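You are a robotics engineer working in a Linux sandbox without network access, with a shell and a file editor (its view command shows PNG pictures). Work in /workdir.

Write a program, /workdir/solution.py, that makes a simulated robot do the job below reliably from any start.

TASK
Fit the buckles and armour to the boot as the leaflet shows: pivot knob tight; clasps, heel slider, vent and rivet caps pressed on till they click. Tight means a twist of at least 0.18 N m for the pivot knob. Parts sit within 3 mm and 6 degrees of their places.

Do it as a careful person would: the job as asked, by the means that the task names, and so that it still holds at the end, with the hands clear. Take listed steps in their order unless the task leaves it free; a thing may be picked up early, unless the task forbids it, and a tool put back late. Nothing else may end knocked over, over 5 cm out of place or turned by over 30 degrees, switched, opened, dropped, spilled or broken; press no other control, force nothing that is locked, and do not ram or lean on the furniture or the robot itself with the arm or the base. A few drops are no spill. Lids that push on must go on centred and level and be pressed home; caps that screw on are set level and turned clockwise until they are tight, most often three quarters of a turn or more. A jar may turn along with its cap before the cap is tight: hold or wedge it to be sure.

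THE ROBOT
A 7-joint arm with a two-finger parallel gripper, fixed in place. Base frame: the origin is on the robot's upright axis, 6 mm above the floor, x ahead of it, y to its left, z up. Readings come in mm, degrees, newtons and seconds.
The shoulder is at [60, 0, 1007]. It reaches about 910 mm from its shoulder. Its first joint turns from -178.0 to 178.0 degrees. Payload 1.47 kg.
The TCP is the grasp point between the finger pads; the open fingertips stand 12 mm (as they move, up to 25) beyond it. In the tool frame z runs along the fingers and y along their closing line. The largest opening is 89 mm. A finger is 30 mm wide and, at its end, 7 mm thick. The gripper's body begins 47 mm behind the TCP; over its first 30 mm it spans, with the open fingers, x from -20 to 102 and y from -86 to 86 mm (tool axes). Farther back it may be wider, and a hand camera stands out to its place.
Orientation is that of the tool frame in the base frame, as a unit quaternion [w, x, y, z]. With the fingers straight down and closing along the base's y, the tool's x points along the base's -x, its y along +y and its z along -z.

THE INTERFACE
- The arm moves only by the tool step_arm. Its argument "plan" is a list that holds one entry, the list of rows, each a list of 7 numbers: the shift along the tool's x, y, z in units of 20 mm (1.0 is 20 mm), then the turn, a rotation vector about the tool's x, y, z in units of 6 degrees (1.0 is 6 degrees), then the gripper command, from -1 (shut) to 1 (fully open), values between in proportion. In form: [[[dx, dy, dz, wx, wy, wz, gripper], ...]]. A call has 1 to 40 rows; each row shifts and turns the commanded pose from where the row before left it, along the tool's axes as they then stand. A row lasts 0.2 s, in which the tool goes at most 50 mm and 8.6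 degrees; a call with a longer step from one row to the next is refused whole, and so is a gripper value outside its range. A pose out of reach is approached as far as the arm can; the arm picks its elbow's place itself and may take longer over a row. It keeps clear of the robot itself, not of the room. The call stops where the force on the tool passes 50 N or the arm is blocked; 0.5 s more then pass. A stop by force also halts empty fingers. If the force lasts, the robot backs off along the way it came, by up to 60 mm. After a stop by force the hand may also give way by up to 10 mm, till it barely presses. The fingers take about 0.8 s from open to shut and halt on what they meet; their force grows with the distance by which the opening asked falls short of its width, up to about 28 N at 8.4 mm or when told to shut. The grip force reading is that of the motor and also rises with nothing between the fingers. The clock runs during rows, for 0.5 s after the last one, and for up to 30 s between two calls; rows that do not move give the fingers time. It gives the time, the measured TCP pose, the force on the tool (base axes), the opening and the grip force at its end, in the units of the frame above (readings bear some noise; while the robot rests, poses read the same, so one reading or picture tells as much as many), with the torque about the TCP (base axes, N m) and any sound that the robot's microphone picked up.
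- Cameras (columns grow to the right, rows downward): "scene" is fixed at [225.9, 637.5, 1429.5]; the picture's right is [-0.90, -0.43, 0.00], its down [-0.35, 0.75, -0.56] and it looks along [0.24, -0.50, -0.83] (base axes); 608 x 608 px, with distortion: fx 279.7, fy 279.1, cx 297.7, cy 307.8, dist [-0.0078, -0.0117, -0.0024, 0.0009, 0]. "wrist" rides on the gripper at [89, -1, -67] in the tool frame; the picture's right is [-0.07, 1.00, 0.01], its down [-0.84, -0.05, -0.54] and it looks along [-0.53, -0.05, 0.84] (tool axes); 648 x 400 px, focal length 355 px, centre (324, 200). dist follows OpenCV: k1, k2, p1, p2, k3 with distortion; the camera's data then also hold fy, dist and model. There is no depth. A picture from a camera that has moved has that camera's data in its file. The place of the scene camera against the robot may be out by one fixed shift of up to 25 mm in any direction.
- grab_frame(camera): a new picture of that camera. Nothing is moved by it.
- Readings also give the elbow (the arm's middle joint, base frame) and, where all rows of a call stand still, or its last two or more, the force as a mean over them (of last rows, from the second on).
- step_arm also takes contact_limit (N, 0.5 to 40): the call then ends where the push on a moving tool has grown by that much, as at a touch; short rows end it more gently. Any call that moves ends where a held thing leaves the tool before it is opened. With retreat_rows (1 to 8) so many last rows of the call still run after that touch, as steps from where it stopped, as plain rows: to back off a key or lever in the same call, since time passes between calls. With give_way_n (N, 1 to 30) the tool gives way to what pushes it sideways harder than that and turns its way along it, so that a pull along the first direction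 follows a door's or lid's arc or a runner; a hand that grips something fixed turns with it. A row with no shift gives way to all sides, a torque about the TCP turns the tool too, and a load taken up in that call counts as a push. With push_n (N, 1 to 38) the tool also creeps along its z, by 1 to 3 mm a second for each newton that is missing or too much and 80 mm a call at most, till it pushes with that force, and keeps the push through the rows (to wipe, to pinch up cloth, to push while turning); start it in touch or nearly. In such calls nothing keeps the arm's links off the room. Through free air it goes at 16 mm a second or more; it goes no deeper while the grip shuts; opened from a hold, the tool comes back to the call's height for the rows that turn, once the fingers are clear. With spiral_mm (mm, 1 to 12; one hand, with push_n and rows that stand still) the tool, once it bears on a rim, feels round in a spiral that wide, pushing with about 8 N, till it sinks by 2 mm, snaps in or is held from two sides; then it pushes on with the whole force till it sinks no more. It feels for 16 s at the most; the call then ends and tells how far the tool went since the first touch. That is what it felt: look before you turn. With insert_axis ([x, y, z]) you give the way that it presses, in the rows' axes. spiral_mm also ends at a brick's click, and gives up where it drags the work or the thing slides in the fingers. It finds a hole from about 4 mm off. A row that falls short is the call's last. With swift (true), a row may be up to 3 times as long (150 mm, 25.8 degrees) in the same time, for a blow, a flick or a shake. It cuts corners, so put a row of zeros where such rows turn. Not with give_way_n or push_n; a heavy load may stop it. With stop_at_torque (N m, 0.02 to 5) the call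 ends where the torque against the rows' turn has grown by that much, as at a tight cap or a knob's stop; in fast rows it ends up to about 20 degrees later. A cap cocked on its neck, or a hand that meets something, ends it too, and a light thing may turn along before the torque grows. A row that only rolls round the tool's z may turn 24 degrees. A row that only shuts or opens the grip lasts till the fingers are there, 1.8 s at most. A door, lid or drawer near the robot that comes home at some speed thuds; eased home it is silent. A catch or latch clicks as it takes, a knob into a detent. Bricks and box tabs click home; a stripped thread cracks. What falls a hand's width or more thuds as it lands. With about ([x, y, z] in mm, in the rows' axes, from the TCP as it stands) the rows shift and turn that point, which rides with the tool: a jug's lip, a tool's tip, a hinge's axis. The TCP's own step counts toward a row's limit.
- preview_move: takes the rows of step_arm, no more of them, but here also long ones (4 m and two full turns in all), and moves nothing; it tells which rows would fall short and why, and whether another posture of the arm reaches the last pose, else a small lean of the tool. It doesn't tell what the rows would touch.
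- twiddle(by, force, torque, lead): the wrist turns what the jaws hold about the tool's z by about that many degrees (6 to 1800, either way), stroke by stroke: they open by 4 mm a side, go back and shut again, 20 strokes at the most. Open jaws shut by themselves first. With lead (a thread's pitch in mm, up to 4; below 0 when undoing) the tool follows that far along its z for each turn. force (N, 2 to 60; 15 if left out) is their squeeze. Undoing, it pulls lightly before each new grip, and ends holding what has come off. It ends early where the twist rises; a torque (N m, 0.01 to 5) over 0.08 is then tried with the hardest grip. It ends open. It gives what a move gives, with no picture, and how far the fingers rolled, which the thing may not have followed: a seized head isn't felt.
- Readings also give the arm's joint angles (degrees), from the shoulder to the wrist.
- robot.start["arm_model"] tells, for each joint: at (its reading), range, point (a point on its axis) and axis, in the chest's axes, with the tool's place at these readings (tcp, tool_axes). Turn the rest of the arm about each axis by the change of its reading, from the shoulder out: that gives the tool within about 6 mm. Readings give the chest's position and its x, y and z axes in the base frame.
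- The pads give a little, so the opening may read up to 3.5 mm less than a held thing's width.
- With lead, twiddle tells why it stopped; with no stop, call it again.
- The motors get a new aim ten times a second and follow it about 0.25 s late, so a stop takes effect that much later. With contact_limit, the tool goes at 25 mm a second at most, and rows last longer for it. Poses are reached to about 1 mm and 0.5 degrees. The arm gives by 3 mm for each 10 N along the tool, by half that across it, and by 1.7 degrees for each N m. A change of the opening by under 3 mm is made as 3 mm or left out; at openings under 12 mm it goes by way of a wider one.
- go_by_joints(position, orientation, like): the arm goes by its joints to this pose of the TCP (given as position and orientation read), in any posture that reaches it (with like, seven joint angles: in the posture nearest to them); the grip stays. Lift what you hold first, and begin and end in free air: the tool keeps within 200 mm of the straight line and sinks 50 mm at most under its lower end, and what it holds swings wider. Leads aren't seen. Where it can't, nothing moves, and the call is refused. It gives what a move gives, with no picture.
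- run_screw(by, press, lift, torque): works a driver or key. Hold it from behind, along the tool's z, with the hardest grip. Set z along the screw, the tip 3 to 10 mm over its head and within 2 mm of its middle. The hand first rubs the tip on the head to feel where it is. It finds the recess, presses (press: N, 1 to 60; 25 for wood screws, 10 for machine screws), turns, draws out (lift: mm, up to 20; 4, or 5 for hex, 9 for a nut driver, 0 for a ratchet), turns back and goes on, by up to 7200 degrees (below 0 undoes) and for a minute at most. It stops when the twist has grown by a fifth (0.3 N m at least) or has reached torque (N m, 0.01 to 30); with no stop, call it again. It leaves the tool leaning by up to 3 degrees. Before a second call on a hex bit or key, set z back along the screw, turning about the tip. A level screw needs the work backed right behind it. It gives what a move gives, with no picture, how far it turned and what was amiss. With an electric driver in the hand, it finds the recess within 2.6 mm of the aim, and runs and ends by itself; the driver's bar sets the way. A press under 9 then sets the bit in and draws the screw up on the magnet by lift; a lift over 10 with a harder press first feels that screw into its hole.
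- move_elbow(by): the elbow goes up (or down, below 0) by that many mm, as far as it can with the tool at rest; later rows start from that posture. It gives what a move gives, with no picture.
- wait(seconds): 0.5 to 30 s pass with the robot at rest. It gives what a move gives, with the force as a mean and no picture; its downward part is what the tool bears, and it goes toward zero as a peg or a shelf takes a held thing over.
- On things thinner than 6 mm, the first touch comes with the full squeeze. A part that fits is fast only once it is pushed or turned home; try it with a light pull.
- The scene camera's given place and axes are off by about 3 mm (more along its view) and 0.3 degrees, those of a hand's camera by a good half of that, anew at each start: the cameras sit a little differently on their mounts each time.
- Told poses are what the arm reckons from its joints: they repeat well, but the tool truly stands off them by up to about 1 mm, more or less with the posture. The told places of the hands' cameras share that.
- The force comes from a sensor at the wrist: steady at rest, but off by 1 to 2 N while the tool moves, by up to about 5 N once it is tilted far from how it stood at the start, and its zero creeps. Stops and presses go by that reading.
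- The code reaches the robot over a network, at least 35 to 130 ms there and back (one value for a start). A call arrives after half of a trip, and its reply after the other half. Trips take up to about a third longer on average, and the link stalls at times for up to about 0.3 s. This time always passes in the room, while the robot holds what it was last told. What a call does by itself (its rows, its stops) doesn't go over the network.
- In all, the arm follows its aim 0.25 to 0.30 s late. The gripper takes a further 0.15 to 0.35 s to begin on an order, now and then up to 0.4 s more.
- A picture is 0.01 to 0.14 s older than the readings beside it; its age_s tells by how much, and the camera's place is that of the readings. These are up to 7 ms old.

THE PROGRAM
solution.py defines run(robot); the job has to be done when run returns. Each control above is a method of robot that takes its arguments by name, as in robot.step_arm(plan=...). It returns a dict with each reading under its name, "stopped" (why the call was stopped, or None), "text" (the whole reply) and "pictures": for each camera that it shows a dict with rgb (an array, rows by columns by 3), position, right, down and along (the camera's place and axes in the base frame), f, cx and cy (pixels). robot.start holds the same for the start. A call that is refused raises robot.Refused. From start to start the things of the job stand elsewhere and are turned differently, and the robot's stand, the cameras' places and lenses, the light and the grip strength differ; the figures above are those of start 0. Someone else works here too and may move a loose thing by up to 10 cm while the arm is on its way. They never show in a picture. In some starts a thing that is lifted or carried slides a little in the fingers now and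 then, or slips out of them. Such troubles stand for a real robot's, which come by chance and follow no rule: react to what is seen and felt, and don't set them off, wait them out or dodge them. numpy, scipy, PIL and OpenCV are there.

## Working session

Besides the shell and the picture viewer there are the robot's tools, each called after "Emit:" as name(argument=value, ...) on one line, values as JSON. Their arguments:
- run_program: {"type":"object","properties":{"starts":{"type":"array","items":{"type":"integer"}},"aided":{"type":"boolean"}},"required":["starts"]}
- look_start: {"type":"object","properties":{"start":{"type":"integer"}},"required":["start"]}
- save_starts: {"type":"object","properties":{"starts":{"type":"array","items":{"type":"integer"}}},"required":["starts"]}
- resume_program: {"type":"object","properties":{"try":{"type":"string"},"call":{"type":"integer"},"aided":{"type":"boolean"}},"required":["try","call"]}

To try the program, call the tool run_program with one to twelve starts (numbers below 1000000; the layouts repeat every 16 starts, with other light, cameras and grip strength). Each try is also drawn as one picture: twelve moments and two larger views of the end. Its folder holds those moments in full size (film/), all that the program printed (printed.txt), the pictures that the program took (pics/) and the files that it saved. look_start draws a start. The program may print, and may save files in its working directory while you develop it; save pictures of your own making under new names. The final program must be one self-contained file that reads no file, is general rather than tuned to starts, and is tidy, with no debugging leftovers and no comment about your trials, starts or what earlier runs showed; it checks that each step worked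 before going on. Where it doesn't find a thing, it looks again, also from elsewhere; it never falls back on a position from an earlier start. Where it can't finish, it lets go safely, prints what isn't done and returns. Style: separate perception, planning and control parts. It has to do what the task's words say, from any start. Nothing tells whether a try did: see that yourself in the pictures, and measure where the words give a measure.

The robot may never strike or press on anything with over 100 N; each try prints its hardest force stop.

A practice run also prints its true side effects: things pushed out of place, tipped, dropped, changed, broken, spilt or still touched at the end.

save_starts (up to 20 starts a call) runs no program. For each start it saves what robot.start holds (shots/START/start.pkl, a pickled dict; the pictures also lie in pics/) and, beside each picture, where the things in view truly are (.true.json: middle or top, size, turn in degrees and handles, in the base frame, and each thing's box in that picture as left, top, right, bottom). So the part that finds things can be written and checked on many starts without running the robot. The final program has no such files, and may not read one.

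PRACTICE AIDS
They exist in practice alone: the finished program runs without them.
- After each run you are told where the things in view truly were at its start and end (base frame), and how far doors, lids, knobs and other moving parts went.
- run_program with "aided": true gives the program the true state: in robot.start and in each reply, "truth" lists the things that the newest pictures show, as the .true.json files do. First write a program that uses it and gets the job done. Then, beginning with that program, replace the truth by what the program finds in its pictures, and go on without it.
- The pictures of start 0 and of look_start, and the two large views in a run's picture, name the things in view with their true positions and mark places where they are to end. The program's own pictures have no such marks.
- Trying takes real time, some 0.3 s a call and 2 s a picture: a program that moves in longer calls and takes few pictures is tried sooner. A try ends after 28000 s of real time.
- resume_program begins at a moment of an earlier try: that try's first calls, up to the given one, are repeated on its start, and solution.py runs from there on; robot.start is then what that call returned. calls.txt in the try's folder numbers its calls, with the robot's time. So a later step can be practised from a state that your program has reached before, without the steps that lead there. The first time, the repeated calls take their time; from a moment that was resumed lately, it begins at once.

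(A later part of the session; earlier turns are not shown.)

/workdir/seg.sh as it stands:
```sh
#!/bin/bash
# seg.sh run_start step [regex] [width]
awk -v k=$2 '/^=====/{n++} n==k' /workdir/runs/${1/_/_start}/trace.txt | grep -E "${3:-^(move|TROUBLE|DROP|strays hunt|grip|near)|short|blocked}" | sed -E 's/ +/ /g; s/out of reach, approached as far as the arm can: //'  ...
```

```bash
cd /workdir && cat src/a_head.py src/e1_arm.py src/e2_look.py
```

```text
"""Fits the buckles and the armour to the motorcycle boot, in the leaflet's order.

Lengths are in mm, angles in degrees and forces in newtons. The file has five parts:
geometry, the shapes of the kit and the hand, perception, planning and control.
"""
from contextlib import contextmanager, suppress
from dataclasses import dataclass, field, replace
from functools import cached_property
from itertools import combinations, product

import cv2
import numpy as np
from scipy.optimize import least_squares
from scipy.spatial import cKDTree
from scipy.spatial.transform import Rotation

# ======================================================================================
# Geometry
# ======================================================================================

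UP = np.array([0.0, 0.0, 1.0])
FLAT = np.array([1.0, 1.0, 0.0])


def norm(v):
    return np.linalg.norm(v, axis=-1)


def unit(v):
    return v / np.maximum(norm(v), 1e-9)[..., None]


def wrap(angle, period=360.0):
    return (angle + period / 2) % period - period / 2


def heading(angle):
    return np.array([np.cos(np.radians(angle)), np.sin(np.radians(angle)), 0.0])


def bearing(v):
    return float(np.degrees(np.arctan2(v[1], v[0])))


def turn(x=0.0, y=0.0, z=0.0):
    """The matrix of a rotation vector."""
    return Rotation.from_rotvec([x, y, z], degrees=True).as_matrix()


def turn_vector(matrix):
    return Rotation.from_matrix(matrix).as_rotvec(degrees=True)


def swing_between(a, b):
    """The shortest rotation vector from one direction to another."""
    axis = np.cross(a, b)
    return unit(axis) * np.degrees(np.arctan2(norm(axis), np.dot(a, b)))


def at_height(xy, z):
    xy = np.asarray(xy, float)[..., :2]
    return np.concatenate([xy, np.full(xy.shape[:-1] + (1,), float(z))], -1)


def grid(*axes):
    """All combinations of the given values, one a row."""
    return np.stack(np.meshgrid(*axes, indexing="ij"), -1).reshape(-1, len(axes)).astype(float)


def span(reach, step):
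    """Steps to both sides of zero."""
    count = int(reach / step + 1e-6)
    return np.arange(-count, count + 1) * float(step)


class Pose:
    """A frame: its origin p and the matrix R, whose columns are its axes."""

    def __init__(self, p=(0.0, 0.0, 0.0), R=None):
        self.p = np.array(p, float)
        self.R = np.eye(3) if R is None else np.array(R, float)

    def __call__(self, points):
        return np.asarray(points, float) @ self.R.T + self.p

    def __matmul__(self, other):
        return Pose(self(other.p), self.R @ other.R)

    def inverse(self):
        return Pose(-self.p @ self.R, self.R.T)

    def shifted(self, by):
        return Pose(self.p + by, self.R)

    def lifted(self, by):
        return self.shifted(by * UP)

    def at_height(self, z):
        return Pose(at_height(self.p, z), self.R)

    def towards(self, other, share):
        move = self.inverse() @ other
        return self @ Pose(share * move.p, turn(*(share * turn_vector(move.R))))

    def angle_to(self, other):
        return float(norm(turn_vector(self.R.T @ other.R)))

    @property
    def yaw(self):
        return bearing(self.R[:, 0])

    @property
    def tilt(self):
        return float(np.degrees(np.arccos(np.clip(self.R[2, 2], -1, 1))))

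    @property
    def upper_side(self):
        """Of its own six axis directions, the one that points most nearly up."""
        axis = abs(self.R[2]).argmax()
        return np.eye(3)[axis] * np.sign(self.R[2, axis])


def level(point, yaw=0.0):
    return Pose(point, turn(z=yaw))


def small_move(six):
    return Pose(six[:3], turn(*six[3:]))


def hand_axes(yaw, tilt=0.0):
    """Fingers down, the camera's side towards yaw, the fingers swung that way by tilt."""
    return turn(z=yaw) @ np.diag([1.0, -1.0, -1.0]) @ turn(y=tilt)


# ======================================================================================
# Control: the arm
# ======================================================================================


class Trouble(Exception):
    """Something that spoils the present attempt."""


class Slipped(Trouble):
    """The held part has left the fingers, or slid far in them."""


class FellShort(Trouble):
    """The arm can't get to a pose from its present posture."""


class NotFound(Trouble):
    """A thing has been looked for everywhere, in vain."""


def grip_command(opening):
    return float(np.clip(2 * opening / FULL_OPENING - 1, -1, 1))


class Arm:
    """Moves the hand to poses in the base frame and keeps the latest readings."""

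    def __init__(self, robot):
        self.robot = robot
        self.grip = 1.0
        self.correction = Pose()
        self.clicked = False
        self.read(robot.start)
        self.told_mount = self.pose.inverse() @ self.look().told

    @property
    def mount(self):
        return self.told_mount @ self.correction

    @property
    def is_gripping(self):
        return self.opening > 3.0 and self.squeeze > 1.0

    def call(self, control, **arguments):
        try:
            return getattr(self.robot, control)(**arguments)
        except self.robot.Refused as refusal:
            raise Trouble(f"the robot refused: {refusal}") from refusal

    def read(self, reply, aim=None):
        """Takes in the readings, and keeps track of the commanded pose round which they scatter."""
        w, x, y, z = reply["orientation"]
        self.pose = Pose(reply["position"], Rotation.from_quat([x, y, z, w]).as_matrix())
        self.opening = float(reply["gripper_width"])
        self.squeeze = float(reply["finger_force"])
        self.joints = np.array(reply["joint angles"], float)
        self.clicked |= any(sound in str(reply.get("heard")) for sound in ("snap", "click"))
        there = aim and not reply["stopped"] and self.is_at(aim, 1.5)
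        self.aim = aim.towards(self.pose, 0.25) if there else self.pose
        if "left the tool" in str(reply["stopped"]):
            raise Slipped("it slipped out of the fingers")
        return reply["stopped"]

    def is_at(self, pose, within):
        return norm(pose.p - self.pose.p) < within and pose.angle_to(self.pose) < within

    def look(self):
        picture = self.call("grab_frame", camera="wrist")["pictures"]["wrist"]
        return View(picture, self.pose, self.opening, self.correction)

    def steps(self, way):
        """Rows for step_arm, each with the pose at which it ends."""
        here = self.aim
        for goal in way:
            start = here
            count = int(max(norm(goal.p - here.p) / 48.0, here.angle_to(goal) / 8.3)) + 1
            for k in range(count):
                there = start.towards(goal, (k + 1) / count)
                move, here = here.inverse() @ there, there
                yield [*(move.p / 20.0).tolist(), *(turn_vector(move.R) / 6.0).tolist(), self.grip], there

    def follow(self, way, **options):
        """Goes through the poses; tells why it stopped early, or None."""
        rows, aims = zip(*self.steps(way))
        for first in range(0, len(rows), 40):
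            reply = self.call("step_arm", plan=[list(rows[first:first + 40])], **options)
            aim = aims[:first + 40][-1]
            stop = self.read(reply, aim)
            if stop and "robot's body" not in stop:
                return stop
            if stop or not self.is_at(aim, 6.0 if "out of reach" in reply["text"] else 35.0):
                raise FellShort("the arm fell short")
        return None

    def go(self, *goals, step=40.0, **options):
        """A move through free air; after a push the arm takes up its give first."""
        stop = self.follow(way_through(self.aim, self.joints[6], goals, step), **options)
        if not stop and not self.is_at(goals[-1], 15.0):
            stop = self.follow(goals[-1:], **options)
        if stop:
            raise Trouble(stop)

    def go_warily(self, *goals, force=10.0):
        """A slow move among things, which ends at a touch."""
        self.go(*goals, step=10.0, contact_limit=force)

    def feel(self, goal, force, step=1.0):
        """Creeps to the goal; tells whether it touched something on the way."""
        return bool(self.follow(way_through(self.aim, self.joints[6], [goal], step), contact_limit=force))

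    def set_opening(self, opening):
        self.grip = grip_command(opening)
        self.follow([self.aim])

    def push(self, force, rows=3, roll=0.0, **options):
        row = [0.0] * 5 + [roll / rows / 6.0, self.grip]
        self.read(self.call("step_arm", plan=[[row] * rows], push_n=force, **options))

    def twist(self, angle, torque):
        """Screws in what is between the fingers; gives the angle turned and whether it is tight."""
        reply = self.call("twiddle", by=angle, force=20, torque=torque, lead=KNOB_LEAD)
        stop = str(self.read(reply))
        self.grip = grip_command(self.opening)
        if "nothing" in stop:
            raise Trouble("it is not between the fingers")
        return float(reply.get("fingers rolled", 0.0)), "torque asked" in stop

    def go_elbow_up(self, goal):
        """Goes by the joints, if they allow it, into the posture with the elbow over the arm's line."""
        x, y, z, w = Rotation.from_matrix(goal.R).as_quat().tolist()
        like = [azimuth(goal.p), 0.0, 0.0, 110.0, 0.0, 60.0, -wrist_setting(goal)[1]]
        try:
            self.read(self.robot.go_by_joints(position=goal.p.tolist(), orientation=[w, x, y, z], like=like), goal)
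        except self.robot.Refused:
            self.go(goal)

    def raise_elbow(self):
        if abs(self.joints[2]) > 45:
            self.read(self.call("move_elbow", by=300), self.aim)

    def untangle(self):
        with suppress(FellShort):
            self.go(self.aim.lifted(60))
        self.go_elbow_up(ready_pose(azimuth(self.pose.p)))

    def glide(self, goal):
        self.go(*map(within_reach, way_through(self.aim, self.joints[6], [goal], 39.0)[:-1]), goal)

    def travel(self, goal):
        """A move high over the table, which begins and ends with the elbow up."""
        self.raise_elbow()
        if abs(self.joints[2]) > 75:
            self.untangle()
        try:
            self.glide(goal)
        except FellShort:
            self.untangle()
            self.glide(goal)
        if abs(self.joints[2]) > 12:
            self.go_elbow_up(goal)


# ======================================================================================
# Control: looking around
# ======================================================================================

# Places in the boot's frame, with the hand's turn and tilt, from which the pins are measured.
PIN_VIEWS = (((-165, 20), 0, 26), ((-165, 20), 0, 0), ((-130, 20), -80, 0), ((10, 0), -80, 0),
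             ((60, -110), -80, 0), ((50, -120), 0, 0), ((30, -30), 0, 26), ((20, 0), 0, 0),
             ((20, -20), 80, 0), ((-130, 20), 80, 0))
# Places round the boot that are looked at in search of parts.
OPEN_PLACES = ((-430, 20), (-430, -150), (-170, -130), (220, -160), (230, 0), (210, 130))
NOOKS = ((125, -30), (125, -150), (380, -100), (380, 100), (125, 70), (10, -110), (-90, -60),
         (-220, -65), (-100, -220), (-300, -60), (-560, -130), (-560, 50), (-320, 70), (0, 110), (-160, 100))
BYWAYS = ((-170, 60), (40, -70), (20, 90), (380, 0), (-560, -40))


def sight_boot(arm, place):
    """Looks for the boot at a place and makes sure of it from a second point of view."""
    z = SHOULDER[2] - 130.0
    direction = azimuth(place)
    spot = at_height(place, z) - 30 * heading(direction)
    arm.travel(within_reach(looking_at(spot, hand_axes(direction, 30), 320, arm.mount)))
    first = arm.look()
    pins = match_pins(first, z)
    if not pins:
        return None
    boot = rough_boot(first, pins, z)
    spot = boot.place([-40, -50, SEAT])
    arm.travel(within_reach(looking_at(spot, hand_axes(azimuth(spot), 10), 300, arm.mount)))
    second = arm.look()
    again = match_pins(second, z)
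    if len(pins) + len(again) < 16:
        return None
    boot, _, error = adjust_boot(boot, [(first, pins), (second, again)])
    return boot if error < 1.5 and 0.8 < boot.scale < 1.2 else None


def find_boot(arm):
    """Tries what the fixed camera suggests, then every direction."""
    ahead = azimuth(arm.pose.p)
    arm.go_elbow_up(ready_pose(ahead))
    scene = View(arm.call("grab_frame", camera="scene")["pictures"]["scene"])
    likely = [place for place in dark_places(scene) if abs(wrap(azimuth(place) - ahead)) < 80]
    sweep = [SHOULDER + 570 * heading(ahead + side) for side in sorted(span(100, 20), key=abs)]
    for place in likely + sweep:
        boot = abs(azimuth(place)) < 165 and sight_boot(arm, place)
        if boot:
            return boot
    raise NotFound("the boot was not found")


def measure_boot(arm, boot):
    """Measures the boot from close by, and with it the wrist camera's mounting."""
    sightings = []
    for spot, yaw, tilt in PIN_VIEWS:
        axes = hand_axes(boot.pose.yaw + 90 + yaw, tilt)
        arm.go(within_reach(looking_at(boot.place([*spot, SEAT + 11]), axes, 190, arm.mount)))
        view = arm.look()
        sightings.append((view, boot.measure(view, reach=4.0)))
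        if len(sightings) > 1:
            boot, arm.correction, error = adjust_boot(boot, sightings)
    if error > 1.0 or sum(len(pins) for _, pins in sightings) < 25:
        raise Trouble("the boot could not be measured")
    return boot


@contextmanager
def trying(bench, pose):
    """Shuns a pose from now on if things go wrong there; if the arm falls short, also its like."""
    try:
        yield
    except Trouble as trouble:
        bench.shunned.append((pose, 100.0 if isinstance(trouble, FellShort) else 5.0))
        raise


class Lookout:
    """Keeps the bench up to date by looking at it."""

    def __init__(self, arm, bench):
        self.arm, self.bench = arm, bench

    def measure_leaflet(self):
        """Takes overlapping pictures along the far side of the boot."""
        boot, views = self.bench.boot, []
        for x in (-170, -250, -330, -410, -90, -10, 70, 150):
            spot = boot.place([x, -20, 0])
            axes = hand_axes(azimuth(spot), 40)
            self.arm.travel(within_reach(Pose(at_height(spot, self.bench.travel_height + 90), axes)))
            views.append(self.arm.look())
            leaflet = find_leaflet(views, boot) if len(views) > 2 else None
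            if leaflet is not None:
                self.bench.leaflet = leaflet
                return

    def look_at(self, points, rise=0.0, taken=(), side=UP):
        for _ in range(3):
            pose = viewpoint(self.bench, points, self.bench.travel_height + rise, self.arm.mount, taken, side)
            with suppress(FellShort), trying(self.bench, pose):
                if pose:
                    self.arm.travel(pose)
                break
        return self.arm.look()

    def look_round(self, point, rise=10.0):
        """Three views of a point, from different sides."""
        views = []
        for _ in range(3):
            views.append(self.look_at(point[None], rise, views))
        return views

    def scan(self, view, centre, reach):
        bench = self.bench
        kinds = [kind for kind in KINDS if bench.wanted(kind)]
        return bench.note(view, find_parts(view, kinds, bench.boot, centre, reach))

    def search(self, kinds):
        """Looks at place after place till no part of these kinds is missing."""
        for places, rise in ((OPEN_PLACES, 70.0), (NOOKS, 15.0)):
            for place in places:
                if self.bench.missing(kinds):
                    spot = self.bench.boot.place([*place, 5])
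                    self.scan(self.look_at(spot[None], rise), spot, 120 + 2 * rise)

    def survey(self):
        self.measure_leaflet()
        self.search(KINDS)
        self.bench.note_rest()

    def confirm(self, part):
        """Looks at a part and its neighbours again; gives it as it lies now, or None."""
        bench, views = self.bench, []
        for _ in range(3):
            views.append(self.look_at(part.corners[::len(part.corners) // 8], taken=views))
            bench.forget_shown(views[-1], part.centre, 70)
            found = [other for other in self.scan(views[-1], part.centre, 150)
                     if other.kind is part.kind and norm(other.centre - part.centre) < 25]
            if found or not bench.missing([part.kind]):
                return max(found, key=lambda other: other.score, default=None)
        return None

    def find_slots(self, views, clasp):
        """Three sides of a clasp are alike, so this looks at its flanks for the fourth."""
        views = views + [self.look_at(clasp.centre[None], side=UP + option.pose.R[:, 2])
                         for option in rolls(clasp) if not option.pose.upper_side[2]]
        options = [refit_freely(views, option, depth=6.0) for option in rolls(clasp)]
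        return max(options, key=lambda option: slot_evidence(views, option, self.bench))

    def examine(self, part):
        """Looks from several sides how a stray lies; gives it as it lies, or None."""
        views = self.look_round(part.centre)
        for stray in likely_strays(views, part.kind, self.bench, part.centre, 45.0, [part])[:1]:
            if stray.kind is CLASP and stray.is_blank:
                stray = self.find_slots(views, stray)
            stray = settled(views, stray, self.bench.boot)
            self.bench.update(stray)
            return stray
        return None

    def hunt(self, kind, near):
        """Looks for a part that may lie anywhere and on any side, beginning near a point."""
        boot = self.bench.boot
        near = at_height(near, boot.table + 60)
        spots = boot.place(at_height(OPEN_PLACES + BYWAYS, 60))
        for spot in [near] + sorted(spots, key=lambda other: norm(other - near)):
            guesses = likely_strays(self.look_round(spot, 40.0), kind, self.bench, spot, 200.0)
            if any(self.examine(guess) for guess in guesses[:3]):
                return

    def check_laid(self):
        """After a disturbance, makes sure that the parts laid on the boot are still on their pins."""
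        bench = self.bench
        for part in bench.exposed() if bench.disturbed else []:
            if not show_seated(self.look_round(part.centre), part):
                bench.fitted.remove(part)
                self.hunt(part.kind, part.centre)
        bench.disturbed = False

    def locate(self, kind):
        """A loose part of this kind, just seen."""
        bench = self.bench
        for _ in range(6):
            if not bench.known(kind):
                self.search([kind])
            if not bench.known(kind):
                self.hunt(kind, bench.boot.pose.p)
            if not bench.known(kind):
                break
            known = bench.known(kind)[0]
            bench.forget(known)
            part = self.examine(known) if known.astray else self.confirm(known)
            if part:
                return part
            if bench.missing([kind]):
                self.hunt(kind, known.centre)
        raise NotFound(f"no {kind.name} was found")
```

```bash
cd /workdir && ./seg.sh 032_5 4 '.' 170 | head -120
```

```text
===== buckle frame
#153 go/follow 1 {'contact_limit': 20.0} [452.8, 418.3, 952.3] F [-0.2, 0.2, -0.3] w 26.4 0.0 [53, 21, -7, 92, 3, 68, -2] 
#154 go/follow 10 [706.0, 131.1, 955.6] F [-0.1, 0.6, -0.7] w 26.4 0.1 [29, 27, -22, 89, 14, 50, -9] 
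#155 look_at/travel 0 [706.0, 130.3, 955.7] F [-0.2, 0.4, -0.3] w 26.4 0.0 [12, 26, 0, 89, 0, 49, -2] 
#156 pic 45
#157 set_opening/follow 1 [705.9, 130.4, 955.8] F [-0.1, 0.2, -0.2] w 43.2 0.0 [12, 26, 0, 90, 0, 49, -1] 
#158 go/follow 5 [752.7, 155.9, 957.3] F [0.5, 0.6, 0.0] w 43.2 0.1 [10, 48, 5, 49, -3, 75, -27] 
#159 go/follow 19 {'contact_limit': 10.0} [752.1, 156.3, 820.3] F [-0.1, 0.3, -0.3] w 43.2 0.1 [11, 60, 4, 49, -4, 70, -27] 
#160 pic 46
near 0.62 [-0.12 0.02 0. ] [frame 0.62 t0 [275, 11, 6] T d0.7 t0]
#161 go/follow 2 {'contact_limit': 10.0} [752.3, 156.8, 801.1] F [0.1, 0.1, -0.2] w 43.2 0.1 [11, 63, 4, 46, -4, 70, -27] 
#162 go/follow 6 {'contact_limit': 4.0} [752.2, 156.7, 779.0] F [-0.1, 0.3, 0.0] w 43.2 0.1 [11, 65, 4, 48, -4, 68, -27] 
#163 feel/follow 10 {'contact_limit': 2.5} [752.7, 156.9, 773.6] F [0.0, 0.4, 0.3] w 43.2 0.1 [11, 66, 4, 47, -4, 67, -27] stopped in row 8: touch
#164 go/follow 1 [751.9, 155.7, 776.3] F [-0.3, 0.3, -0.2] w 43.2 0.0 [11, 65, 4, 48, -4, 67, -26] 
#165 set_opening/follow 1 [752.1, 155.6, 776.4] F [-0.2, 0.3, -0.1] w 25.6 28.0 [11, 65, 4, 48, -4, 67, -26] 
grip -0.03 28.0 tips 1.6
#166 go/follow 7 [752.2, 155.8, 956.7] F [0.4, 0.3, 0.2] w 0.0 23.1 [10, 49, 5, 49, -4, 76, -27] heard: thud | stopped in row 7: the held thing left the tool
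TROUBLE buckle frame: it slipped out of the fingers
#167 go/follow 1 {'contact_limit': 20.0} [752.0, 155.7, 956.6] F [0.0, 0.0, -0.3] w 0.0 22.6 [10, 49, 5, 49, -4, 76, -27] 
#168 set_opening/follow 1 [752.0, 155.7, 956.6] F [0.1, -0.1, -0.2] w 88.8 0.0 [10, 49, 5, 49, -4, 76, -27] 
#169 go/follow 5 [704.2, 130.3, 996.0] F [0.1, 0.2, -0.5] w 88.8 0.1 [11, 24, 0, 85, 0, 55, -1] 
#170 pic 47
#171 go/follow 3 [625.3, 200.2, 996.9] F [0.4, 0.1, -0.6] w 88.8 0.0 [19, 5, 1, 119, -10, 24, 16] 
#172 pic 48
#173 go/follow 5 [679.6, 32.4, 996.8] F [-0.1, 0.9, -0.7] w 88.8 0.2 [4, 9, -2, 114, 13, 26, -21] 
#174 pic 49
strays hunt [275. 11. 58.] [frame 0.81 t1 [276, 16, 4] A T d1.3 t0] 13s
#175 go/follow 3 [711.2, 130.8, 967.3] F [0.1, 0.3, -0.4] w 88.8 0.0 [13, 27, -2, 86, 2, 51, -2] 
#176 pic 50
#177 go/follow 4 [620.8, 208.5, 965.5] F [-0.3, 1.1, -0.5] w 88.8 0.1 [24, 7, -3, 122, -11, 20, 17] 
#178 pic 51
#179 go/follow 5 [680.1, 24.4, 967.2] F [0.0, 0.4, -0.1] w 88.8 0.0 [4, 11, -2, 116, 16, 22, -24] 
#180 pic 52
strays examine [276. 16. 4.] [frame 0.83 t0 [276, 16, 5] A T d1.0 t0] 4s
settled [frame 0.92 t0 [276, 16, 6] T d1.2 t0]
#181 go/follow 14 [340.1, 433.3, 966.1] F [0.0, -0.3, -0.1] w 88.8 0.0 [30, -2, 26, 124, 1, 42, -1] 
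#182 look_at/travel 0 [339.8, 432.2, 966.6] F [0.0, 0.3, 0.0] w 88.8 0.2 [57, -2, 0, 124, 0, 42, -1] 
#183 pic 53
#184 go/follow 3 [307.5, 473.2, 966.6] F [0.6, 0.6, -0.4] w 88.8 0.0 [59, 12, 3, 102, -1, 66, 5] 
#185 pic 54
#186 go/follow 14 [343.2, 385.1, 966.7] F [-0.1, 0.1, -0.6] w 88.8 0.2 [47, -7, -4, 131, 40, 48, -90] 
#187 pic 55
second 0.74 [ 0.25 0.27 -0.17] 0.1
#188 go/follow 11 [374.0, 396.5, 966.1] F [0.3, 0.2, -0.8] w 88.8 0.0 [43, -4, 8, 126, 1, 41, -1] 
#189 pic 56
#190 go/follow 3 [346.3, 440.2, 966.4] F [-0.1, 0.6, -0.2] w 88.8 0.1 [46, 11, 11, 104, -2, 66, 6] 
#191 pic 57
#192 go/follow 14 [373.4, 349.5, 966.0] F [-0.1, 0.5, -0.3] w 88.8 0.1 [35, -8, 2, 132, 40, 49, -90] 
#193 pic 58
second 0.75 [ 0.25 -0.44 0.18] 0.3
#194 go/follow 11 [408.6, 361.3, 966.3] F [0.1, 0.3, -0.4] w 88.8 0.1 [31, -4, 15, 127, 2, 41, -2] 
#195 look_at/travel 0 [408.2, 362.1, 967.1] F [0.2, 0.3, -0.3] w 88.8 0.1 [44, -4, 2, 127, 1, 41, -1] 
#196 pic 59
#197 go/follow 3 [385.3, 408.2, 966.7] F [0.0, 0.1, 0.2] w 88.8 0.1 [46, 10, 6, 105, -1, 65, 5] 
#198 pic 60
#199 go/follow 14 [403.2, 314.4, 966.1] F [0.1, 0.0, -1.0] w 88.8 0.0 [36, -9, -4, 133, 39, 48, -90] 
#200 pic 61
second 0.87 [ 0.34 -0.46 0.45] 0.4
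#201 go/follow 21 [709.7, 132.3, 955.9] F [0.0, 0.0, -0.6] w 88.8 0.0 [28, 28, -20, 88, 13, 50, -9] 
#202 look_at/travel 0 [710.0, 132.9, 956.8] F [0.1, 0.2, -0.3] w 88.8 0.0 [11, 27, 0, 88, 0, 50, -2] 
#203 pic 62
move fetch [frame 0.93 t0 [275, 16, 6] T d1.2 t0] y0+0 t12 l0 a0 w25 c30 0s
#204 set_opening/follow 1 [709.9, 132.9, 956.8] F [0.3, 0.1, -0.2] w 42.0 0.0 [11, 27, 0, 88, 0, 50, -2] 
#205 go/follow 6 [750.4, 152.4, 956.9] F [0.2, 1.0, -0.2] w 42.0 0.1 [5, 43, 9, 60, 1, 68, -36] 
#206 go/follow 19 {'contact_limit': 10.0} [749.7, 152.9, 822.6] F [0.2, 0.2, -0.2] w 42.0 0.2 [5, 49, 9, 72, 1, 50, -38] 
#207 pic 63
near 0.78 [0.37 0.06 0. ] [frame 0.78 t0 [276, 16, 6] T d1.2 t0]
#208 go/follow 3 {'contact_limit': 10.0} [753.0, 156.2, 802.8] F [0.3, 0.3, -0.3] w 42.0 0.1 [5, 52, 9, 71, 1, 48, -38] 
#209 go/follow 6 {'contact_limit': 4.0} [757.0, 160.0, 783.1] F [0.0, 0.1, -0.6] w 42.0 0.0 [6, 55, 8, 69, 1, 47, -37] 
#210 feel/follow 10 {'contact_limit': 2.5} [756.8, 159.8, 776.4] F [0.0, 0.4, -0.1] w 42.0 0.1 [6, 55, 8, 69, 0, 46, -37] stopped in row 8: touch
#211 go/follow 1 [756.9, 159.5, 778.4] F [0.3, 0.4, -0.2] w 42.0 0.0 [6, 55, 8, 68, 0, 47, -37] 
#212 set_opening/follow 1 [756.8, 160.0, 778.4] F [0.1, 0.1, -0.5] w 25.6 28.3 [6, 56, 8, 68, 0, 48, -37] 
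grip -0.03 28.3 tips 1.0
low 73 0s
#213 go/follow 2 [751.0, 153.4, 822.7] F [0.4, 0.5, -0.5] w 25.6 28.9 [5, 50, 9, 70, 1, 51, -37] 
#214 go/follow 2 [708.5, 116.3, 822.7] F [0.3, 0.1, -0.1] w 25.6 28.2 [1, 39, 9, 89, 2, 43, -38] 
#215 go/follow 1 {'contact_limit': 10.0} [708.6, 116.2, 822.4] F [0.1, 0.2, -0.4] w 25.6 27.2 [1, 40, 9, 88, 2, 43, -38] 
#216 feel/follow 14 {'contact_limit': 3.0} [714.8, 122.6, 782.5] F [0.0, 0.0, -0.2] w 25.6 28.1 [2, 45, 8, 87, 2, 40, -38] 
#217 feel/follow 8 {'contact_limit': 3.0} [715.7, 122.7, 778.4] F [0.2, 0.4, 0.2] w 25.6 28.0 [2, 45, 8, 87, 2, 39, -38] stopped in row 8: touch
#218 set_opening/follow 1 [715.7, 122.7, 778.4] F [0.0, 0.4, -0.2] w 33.1 0.1 [2, 45, 8, 87, 2, 39, -38] 
#219 go/follow 7 [708.6, 116.3, 955.8] F [-0.1, 0.4, -0.7] w 33.1 0.0 [1, 31, 9, 79, 2, 61, -36] 
#220 go/follow 1 {'contact_limit': 20.0} [708.7, 116.4, 956.3] F [0.2, 0.2, -0.1] w 33.1 0.2 [1, 31, 9, 79, 2, 61, -36] 
#221 go/follow 6 [667.9, 97.8, 956.8] F [-0.3, 0.2, -0.5] w 33.1 0.0 [7, 17, 2, 102, 0, 45, -1] 
#222 pic 64
#223 set_opening/follow 1 [668.0, 97.6, 956.5] F [0.0, 0.2, -0.5] w 43.2 0.0 [7, 17, 2, 102, 0, 45, -1] 
#224 go/follow 7 [714.9, 122.0, 956.2] F [-0.3, 0.4, -0.2] w 43.2 0.0 [7, 44, 7, 56, -5, 81, -32] 
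#225 go/follow 19 {'contact_limit': 10.0} [714.9, 122.0, 820.3] F [0.3, 0.2, -0.1] w 43.2 0.1 [6, 48, 7, 70, -6, 62, -31] 
#226 pic 65
near 0.61 [-0.17 -0.1 0. ] [frame 0.61 t0 [272, -38, 6] T d1.1 t0]
#227 go/follow 2 {'contact_limit': 10.0} [714.7, 121.3, 801.3] F [-0.2, -0.1, -0.1] w 43.2 0.0 [6, 50, 7, 71, -6, 59, -31] 
#228 go/follow 6 {'contact_limit': 4.0} [714.5, 121.6, 778.7] F [-0.1, 0.4, -0.2] w 43.2 0.0 [6, 51, 6, 73, -6, 56, -31] 
#229 feel/follow 10 {'contact_limit': 2.5} [715.1, 121.4, 773.7] F [-0.1, 0.5, 0.3] w 43.2 0.3 [6, 52, 6, 72, -6, 56, -31] stopped in row 9: touch
#230 go/follow 1 [714.1, 121.9, 775.8] F [0.2, 0.4, -0.2] w 43.2 0.0 [6, 51, 6, 73, -6, 56, -31] 
#231 set_opening/follow 1 [714.2, 121.8, 776.0] F [0.2, 0.4, -0.2] w 25.6 27.8 [6, 51, 6, 73, -6, 56, -31] 
grip -0.03 27.8 tips 1.1
#232 go/follow 7 [714.3, 123.0, 958.1] F [0.4, 0.5, 0.0] w 0.0 19.8 [7, 43, 7, 56, -5, 81, -31] heard: thud | stopped in row 7: the held thing left the tool
TROUBLE buckle frame: it slipped out of the fingers
#233 go/follow 1 {'contact_limit': 20.0} [714.3, 123.0, 958.0] F [0.2, 0.5, -0.2] w 0.0 20.1 [7, 44, 7, 56, -5, 81, -31] 
#234 set_opening/follow 1 [714.4, 123.0, 958.1] F [0.3, 0.6, -0.2] w 88.8 0.1 [7, 44, 7, 56, -5, 81, -31] 
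#235 go/follow 7 [666.2, 99.2, 995.8] F [0.1, 0.4, -0.3] w 88.8 0.1 [7, 15, 3, 98, 0, 50, -1] 
#236 pic 66
#237 go/follow 3 [695.0, 183.8, 997.4] F [-0.3, -0.2, 0.1] w 88.8 0.1 [14, 43, 4, 50, -3, 87, 7] 
#238 pic 67
#239 go/follow 15 [596.0, 58.7, 995.9] F [0.1, 0.1, -0.8] w 88.8 0.0 [-15, 3, 12, 116, 36, 52, -84] 
#240 pic 68
strays hunt [271. -38. 58.] [frame 0.76 t177 [271, -54, 5] A] 12s
#241 go/follow 11 [656.1, 85.8, 965.7] F [0.4, 0.2, -0.8] w 88.8 0.0 [1, 14, 8, 104, -2, 46, 0] 
#242 pic 69
#243 go/follow 3 [690.9, 180.0, 966.3] F [0.5, 0.3, -0.2] w 88.8 0.0 [11, 41, 9, 60, -6, 80, 9] 
#244 pic 70
#245 go/follow 15 [575.5, 45.4, 966.5] F [0.5, -0.1, -0.9] w 88.8 0.1 [-21, 1, 17, 123, 39, 48, -89] 
#246 look_at/travel 0 [575.7, 45.4, 966.9] F [0.4, 0.0, -0.6] w 88.8 0.1 [-21, 1, 17, 123, 39, 48, -88] 
#247 pic 71
strays examine [271. -54. 5.] [frame 0.80 t177 [271, -54, 4] A] 4s
settled [frame 0.80 t177 [271, -54, 4] A]
#248 go/follow 12 [338.8, 432.4, 967.8] F [-0.1, 0.5, -0.7] w 88.8 0.1 [-7, -4, 64, 124, 6, 42, -6] 
#249 look_at/travel 0 [339.2, 432.3, 966.5] F [0.3, 0.1, -0.5] w 88.8 0.0 [48, -2, 9, 125, 1, 41, -1] 
#250 pic 72
#251 go/follow 3 [307.2, 473.5, 966.5] F [0.3, 0.4, -0.5] w 88.8 0.0 [52, 13, 12, 102, -3, 66, 6] 
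#252 pic 73
```

```bash
cd /workdir && ./seg.sh 032_5 4 'TROUBLE|grip |strays|move fetch|settled' 200; echo; ./seg.sh 032_5 6 'TROUBLE|grip |strays|move fetch|settled|DROP|drop' 200; cat xd.py
```

```text
grip -0.03 28.0 tips 1.6
TROUBLE buckle frame: it slipped out of the fingers
strays hunt [275. 11. 58.] [frame 0.81 t1 [276, 16, 4] A T d1.3 t0] 13s
strays examine [276. 16. 4.] [frame 0.83 t0 [276, 16, 5] A T d1.0 t0] 4s
settled [frame 0.92 t0 [276, 16, 6] T d1.2 t0]
move fetch [frame 0.93 t0 [275, 16, 6] T d1.2 t0] y0+0 t12 l0 a0 w25 c30 0s
grip -0.03 28.3 tips 1.0
grip -0.03 27.8 tips 1.1
TROUBLE buckle frame: it slipped out of the fingers
strays hunt [271. -38. 58.] [frame 0.76 t177 [271, -54, 5] A] 12s
strays examine [271. -54. 5.] [frame 0.80 t177 [271, -54, 4] A] 4s
settled [frame 0.80 t177 [271, -54, 4] A]
strays examine [271. -54. 4.] [frame 0.82 t179 [271, -54, 4] A] 4s
settled [frame 0.82 t179 [271, -54, 4] A]
move fetch [frame 0.82 t179 [271, -54, 4] A] y0+0 t58 l6 a-17 w25 c4 0s
grip 0.77 28.2 tips 3.3
strays examine [273. -39. 30.] [frame 0.80 t0 [294, -54, 5] A T d0.6 t0] 4s
settled [frame 0.95 t0 [294, -53, 6] T d1.0 t0]
grip -0.03 27.6 tips 1.0
TROUBLE buckle frame: it does not go over its pins
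strays examine [-253. -170. 11.] [frame 0.84 t1 [-253, -169, 6] A T d0.9 t0] 4s
settled [frame 0.92 t0 [-253, -169, 6] T d0.7 t0]
grip -0.03 27.8 tips 1.2

move fetch [frame 0.96 t0 [-303, -101, 6] T d0.8 t0] y180+0 t-12 l0 a0 w25 c16 0s
grip -0.03 28.4 tips 1.2
DROP rising [-308. -107. 142.]
TROUBLE buckle frame: DROP
strays hunt [-308. -107. 58.] [frame 0.86 t1 [-309, -102, 5] A T d1.0 t0] 10s
strays examine [-309. -102. 5.] [frame 0.83 t0 [-309, -102, 5] A T d1.2 t0] 4s
settled [frame 0.95 t0 [-309, -102, 6] T d1.2 t0]
move fetch [frame 0.96 t0 [-309, -102, 6] T d1.1 t0] y0+0 t-12 l0 a0 w25 c19 0s
grip -0.03 27.6 tips 1.0
grip -0.03 27.9 tips 0.9
TROUBLE buckle frame: it slipped out of the fingers
strays hunt [-325. -156. 58.] [frame 0.81 t177 [-317, -148, 4] A T d1.1 t180] 10s
strays examine [-317. -148. 4.] [frame 0.85 t178 [-317, -147, 5] A T d1.1 t180] 4s
settled [frame 0.85 t178 [-317, -147, 5] A T d1.1 t180]
strays examine [-317. -147. 5.] [frame 0.86 t178 [-317, -147, 5] A T d1.1 t180] 4s
settled [frame 0.86 t178 [-317, -147, 5] A T d1.1 t180]
move fetch [frame 0.86 t178 [-317, -147, 5] A T d1.1 t180] y0+0 t58 l0 a-17 w25 c19 0s
grip -0.03 28.1 tips 0.6
TROUBLE buckle frame: it slipped out of the fingers
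strays hunt [-374. -194. 58.] [frame 0.86 t0 [-411, -195, 5] A T d1.1 t0] 9s
strays examine [-411. -195. 5.] [frame 0.84 t2 [-411, -195, 6] A T d1.2 t0] 4s
settled [frame 0.95 t0 [-411, -195, 6] T d1.1 t0]
grip -0.03 28.0 tips 1.2
def run(robot):
    arm = Arm(robot)
    fitter = Fitter(arm, Bench(measure_boot(arm, find_boot(arm)))); bench=fitter.bench; picker=fitter.picker
    fitter.lookout.survey()
    rng=np.random.default_rng(int(abs(bench.boot.pose.p[0])*100)); G['drop']=False; fakes=[]
    line_up=Fitter.line_up; exposed=Bench.exposed; look_at=Lookout.look_at
    Bench.exposed=lambda s:[p for p in exposed(s) if not any(p is f or p.overlaps(f) or any(map(f.covers,p.points)) for f in fakes)]
    def limited(s,*a,**k):
        if G['n']>G['limit']: raise NotFound('LIMIT')
        return look_at(s,*a,**k)
    Lookout.look_at=limited
    def dropping(self,seat):
        if not G['drop']: return line_up(self,seat)
        G['drop']=False
        hover=(seat@picker.held.pose.inverse()).at_height(bench.travel_height+8)
        way=way_through(arm.aim,arm.joints[6],[hover],40)
        rows,aims=map(list,zip(*arm.steps(way)))
        k=int(rng.integers(0,max(1,min(40,len(rows))-2))); rows=rows[:k+4][:40]
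        for r in rows[k:]: r[6]=grip_command(arm.opening+8)
        arm.grip=rows[-1][6]
        with suppress(Slipped): arm.read(robot.step_arm(plan=[rows]))
        trace('DROP',picker.held.kind.name,bench.boot.local(aims[k].p).round())
        raise Slipped('DROP')
    Fitter.line_up=dropping; take=Picker.take
    def taking(self,part,grasp):
        take(self,part,grasp)
        if G['drop'] and (rng.random()<0.55 or bench.boot.local(part.centre)[0]<-300):
            G['drop']=False
            rows,aims=map(list,zip(*arm.steps(way_through(arm.aim,arm.joints[6],bench.way_up(arm.aim,self.held),40))))
            k=int(rng.integers(1,len(rows)))
            for r in rows[k:]: r[6]=grip_command(arm.opening+8)
            arm.grip=rows[-1][6]
            with suppress(Slipped): arm.read(robot.step_arm(plan=[rows]))
            trace('DROP rising',bench.boot.local(aims[k].p).round())
            raise Slipped('DROP')
    Picker.take=taking
    while bench.undone():
        kind,place=bench.undone()[0]; G['limit']=G['n']+230
        G['drop']=rng.random()<(0.5 if kind in (STRAP,FRAME,CAP,KNOB) else 0.9)
        try: fitter.fit_next()
        except Trouble as why:
            print('FAILED',why); kind,place=bench.undone()[0]
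            with suppress(Trouble): picker.empty_hand()
            picker.held=None; arm.set_opening(FULL_OPENING)
            for p in bench.loose:
                if p.astray: bench.misses+=[p.centre]*6
            fakes.append(Part(kind,bench.seat(place),bench.boot.scale)); bench.fitted.append(fakes[-1])
    fitter.withdraw()
def print(*a):
    trace('TROUBLE',*a)
    if 'DROP' not in str(a): _print(' '.join(map(str,a))[:60])
run=logged(run)
```

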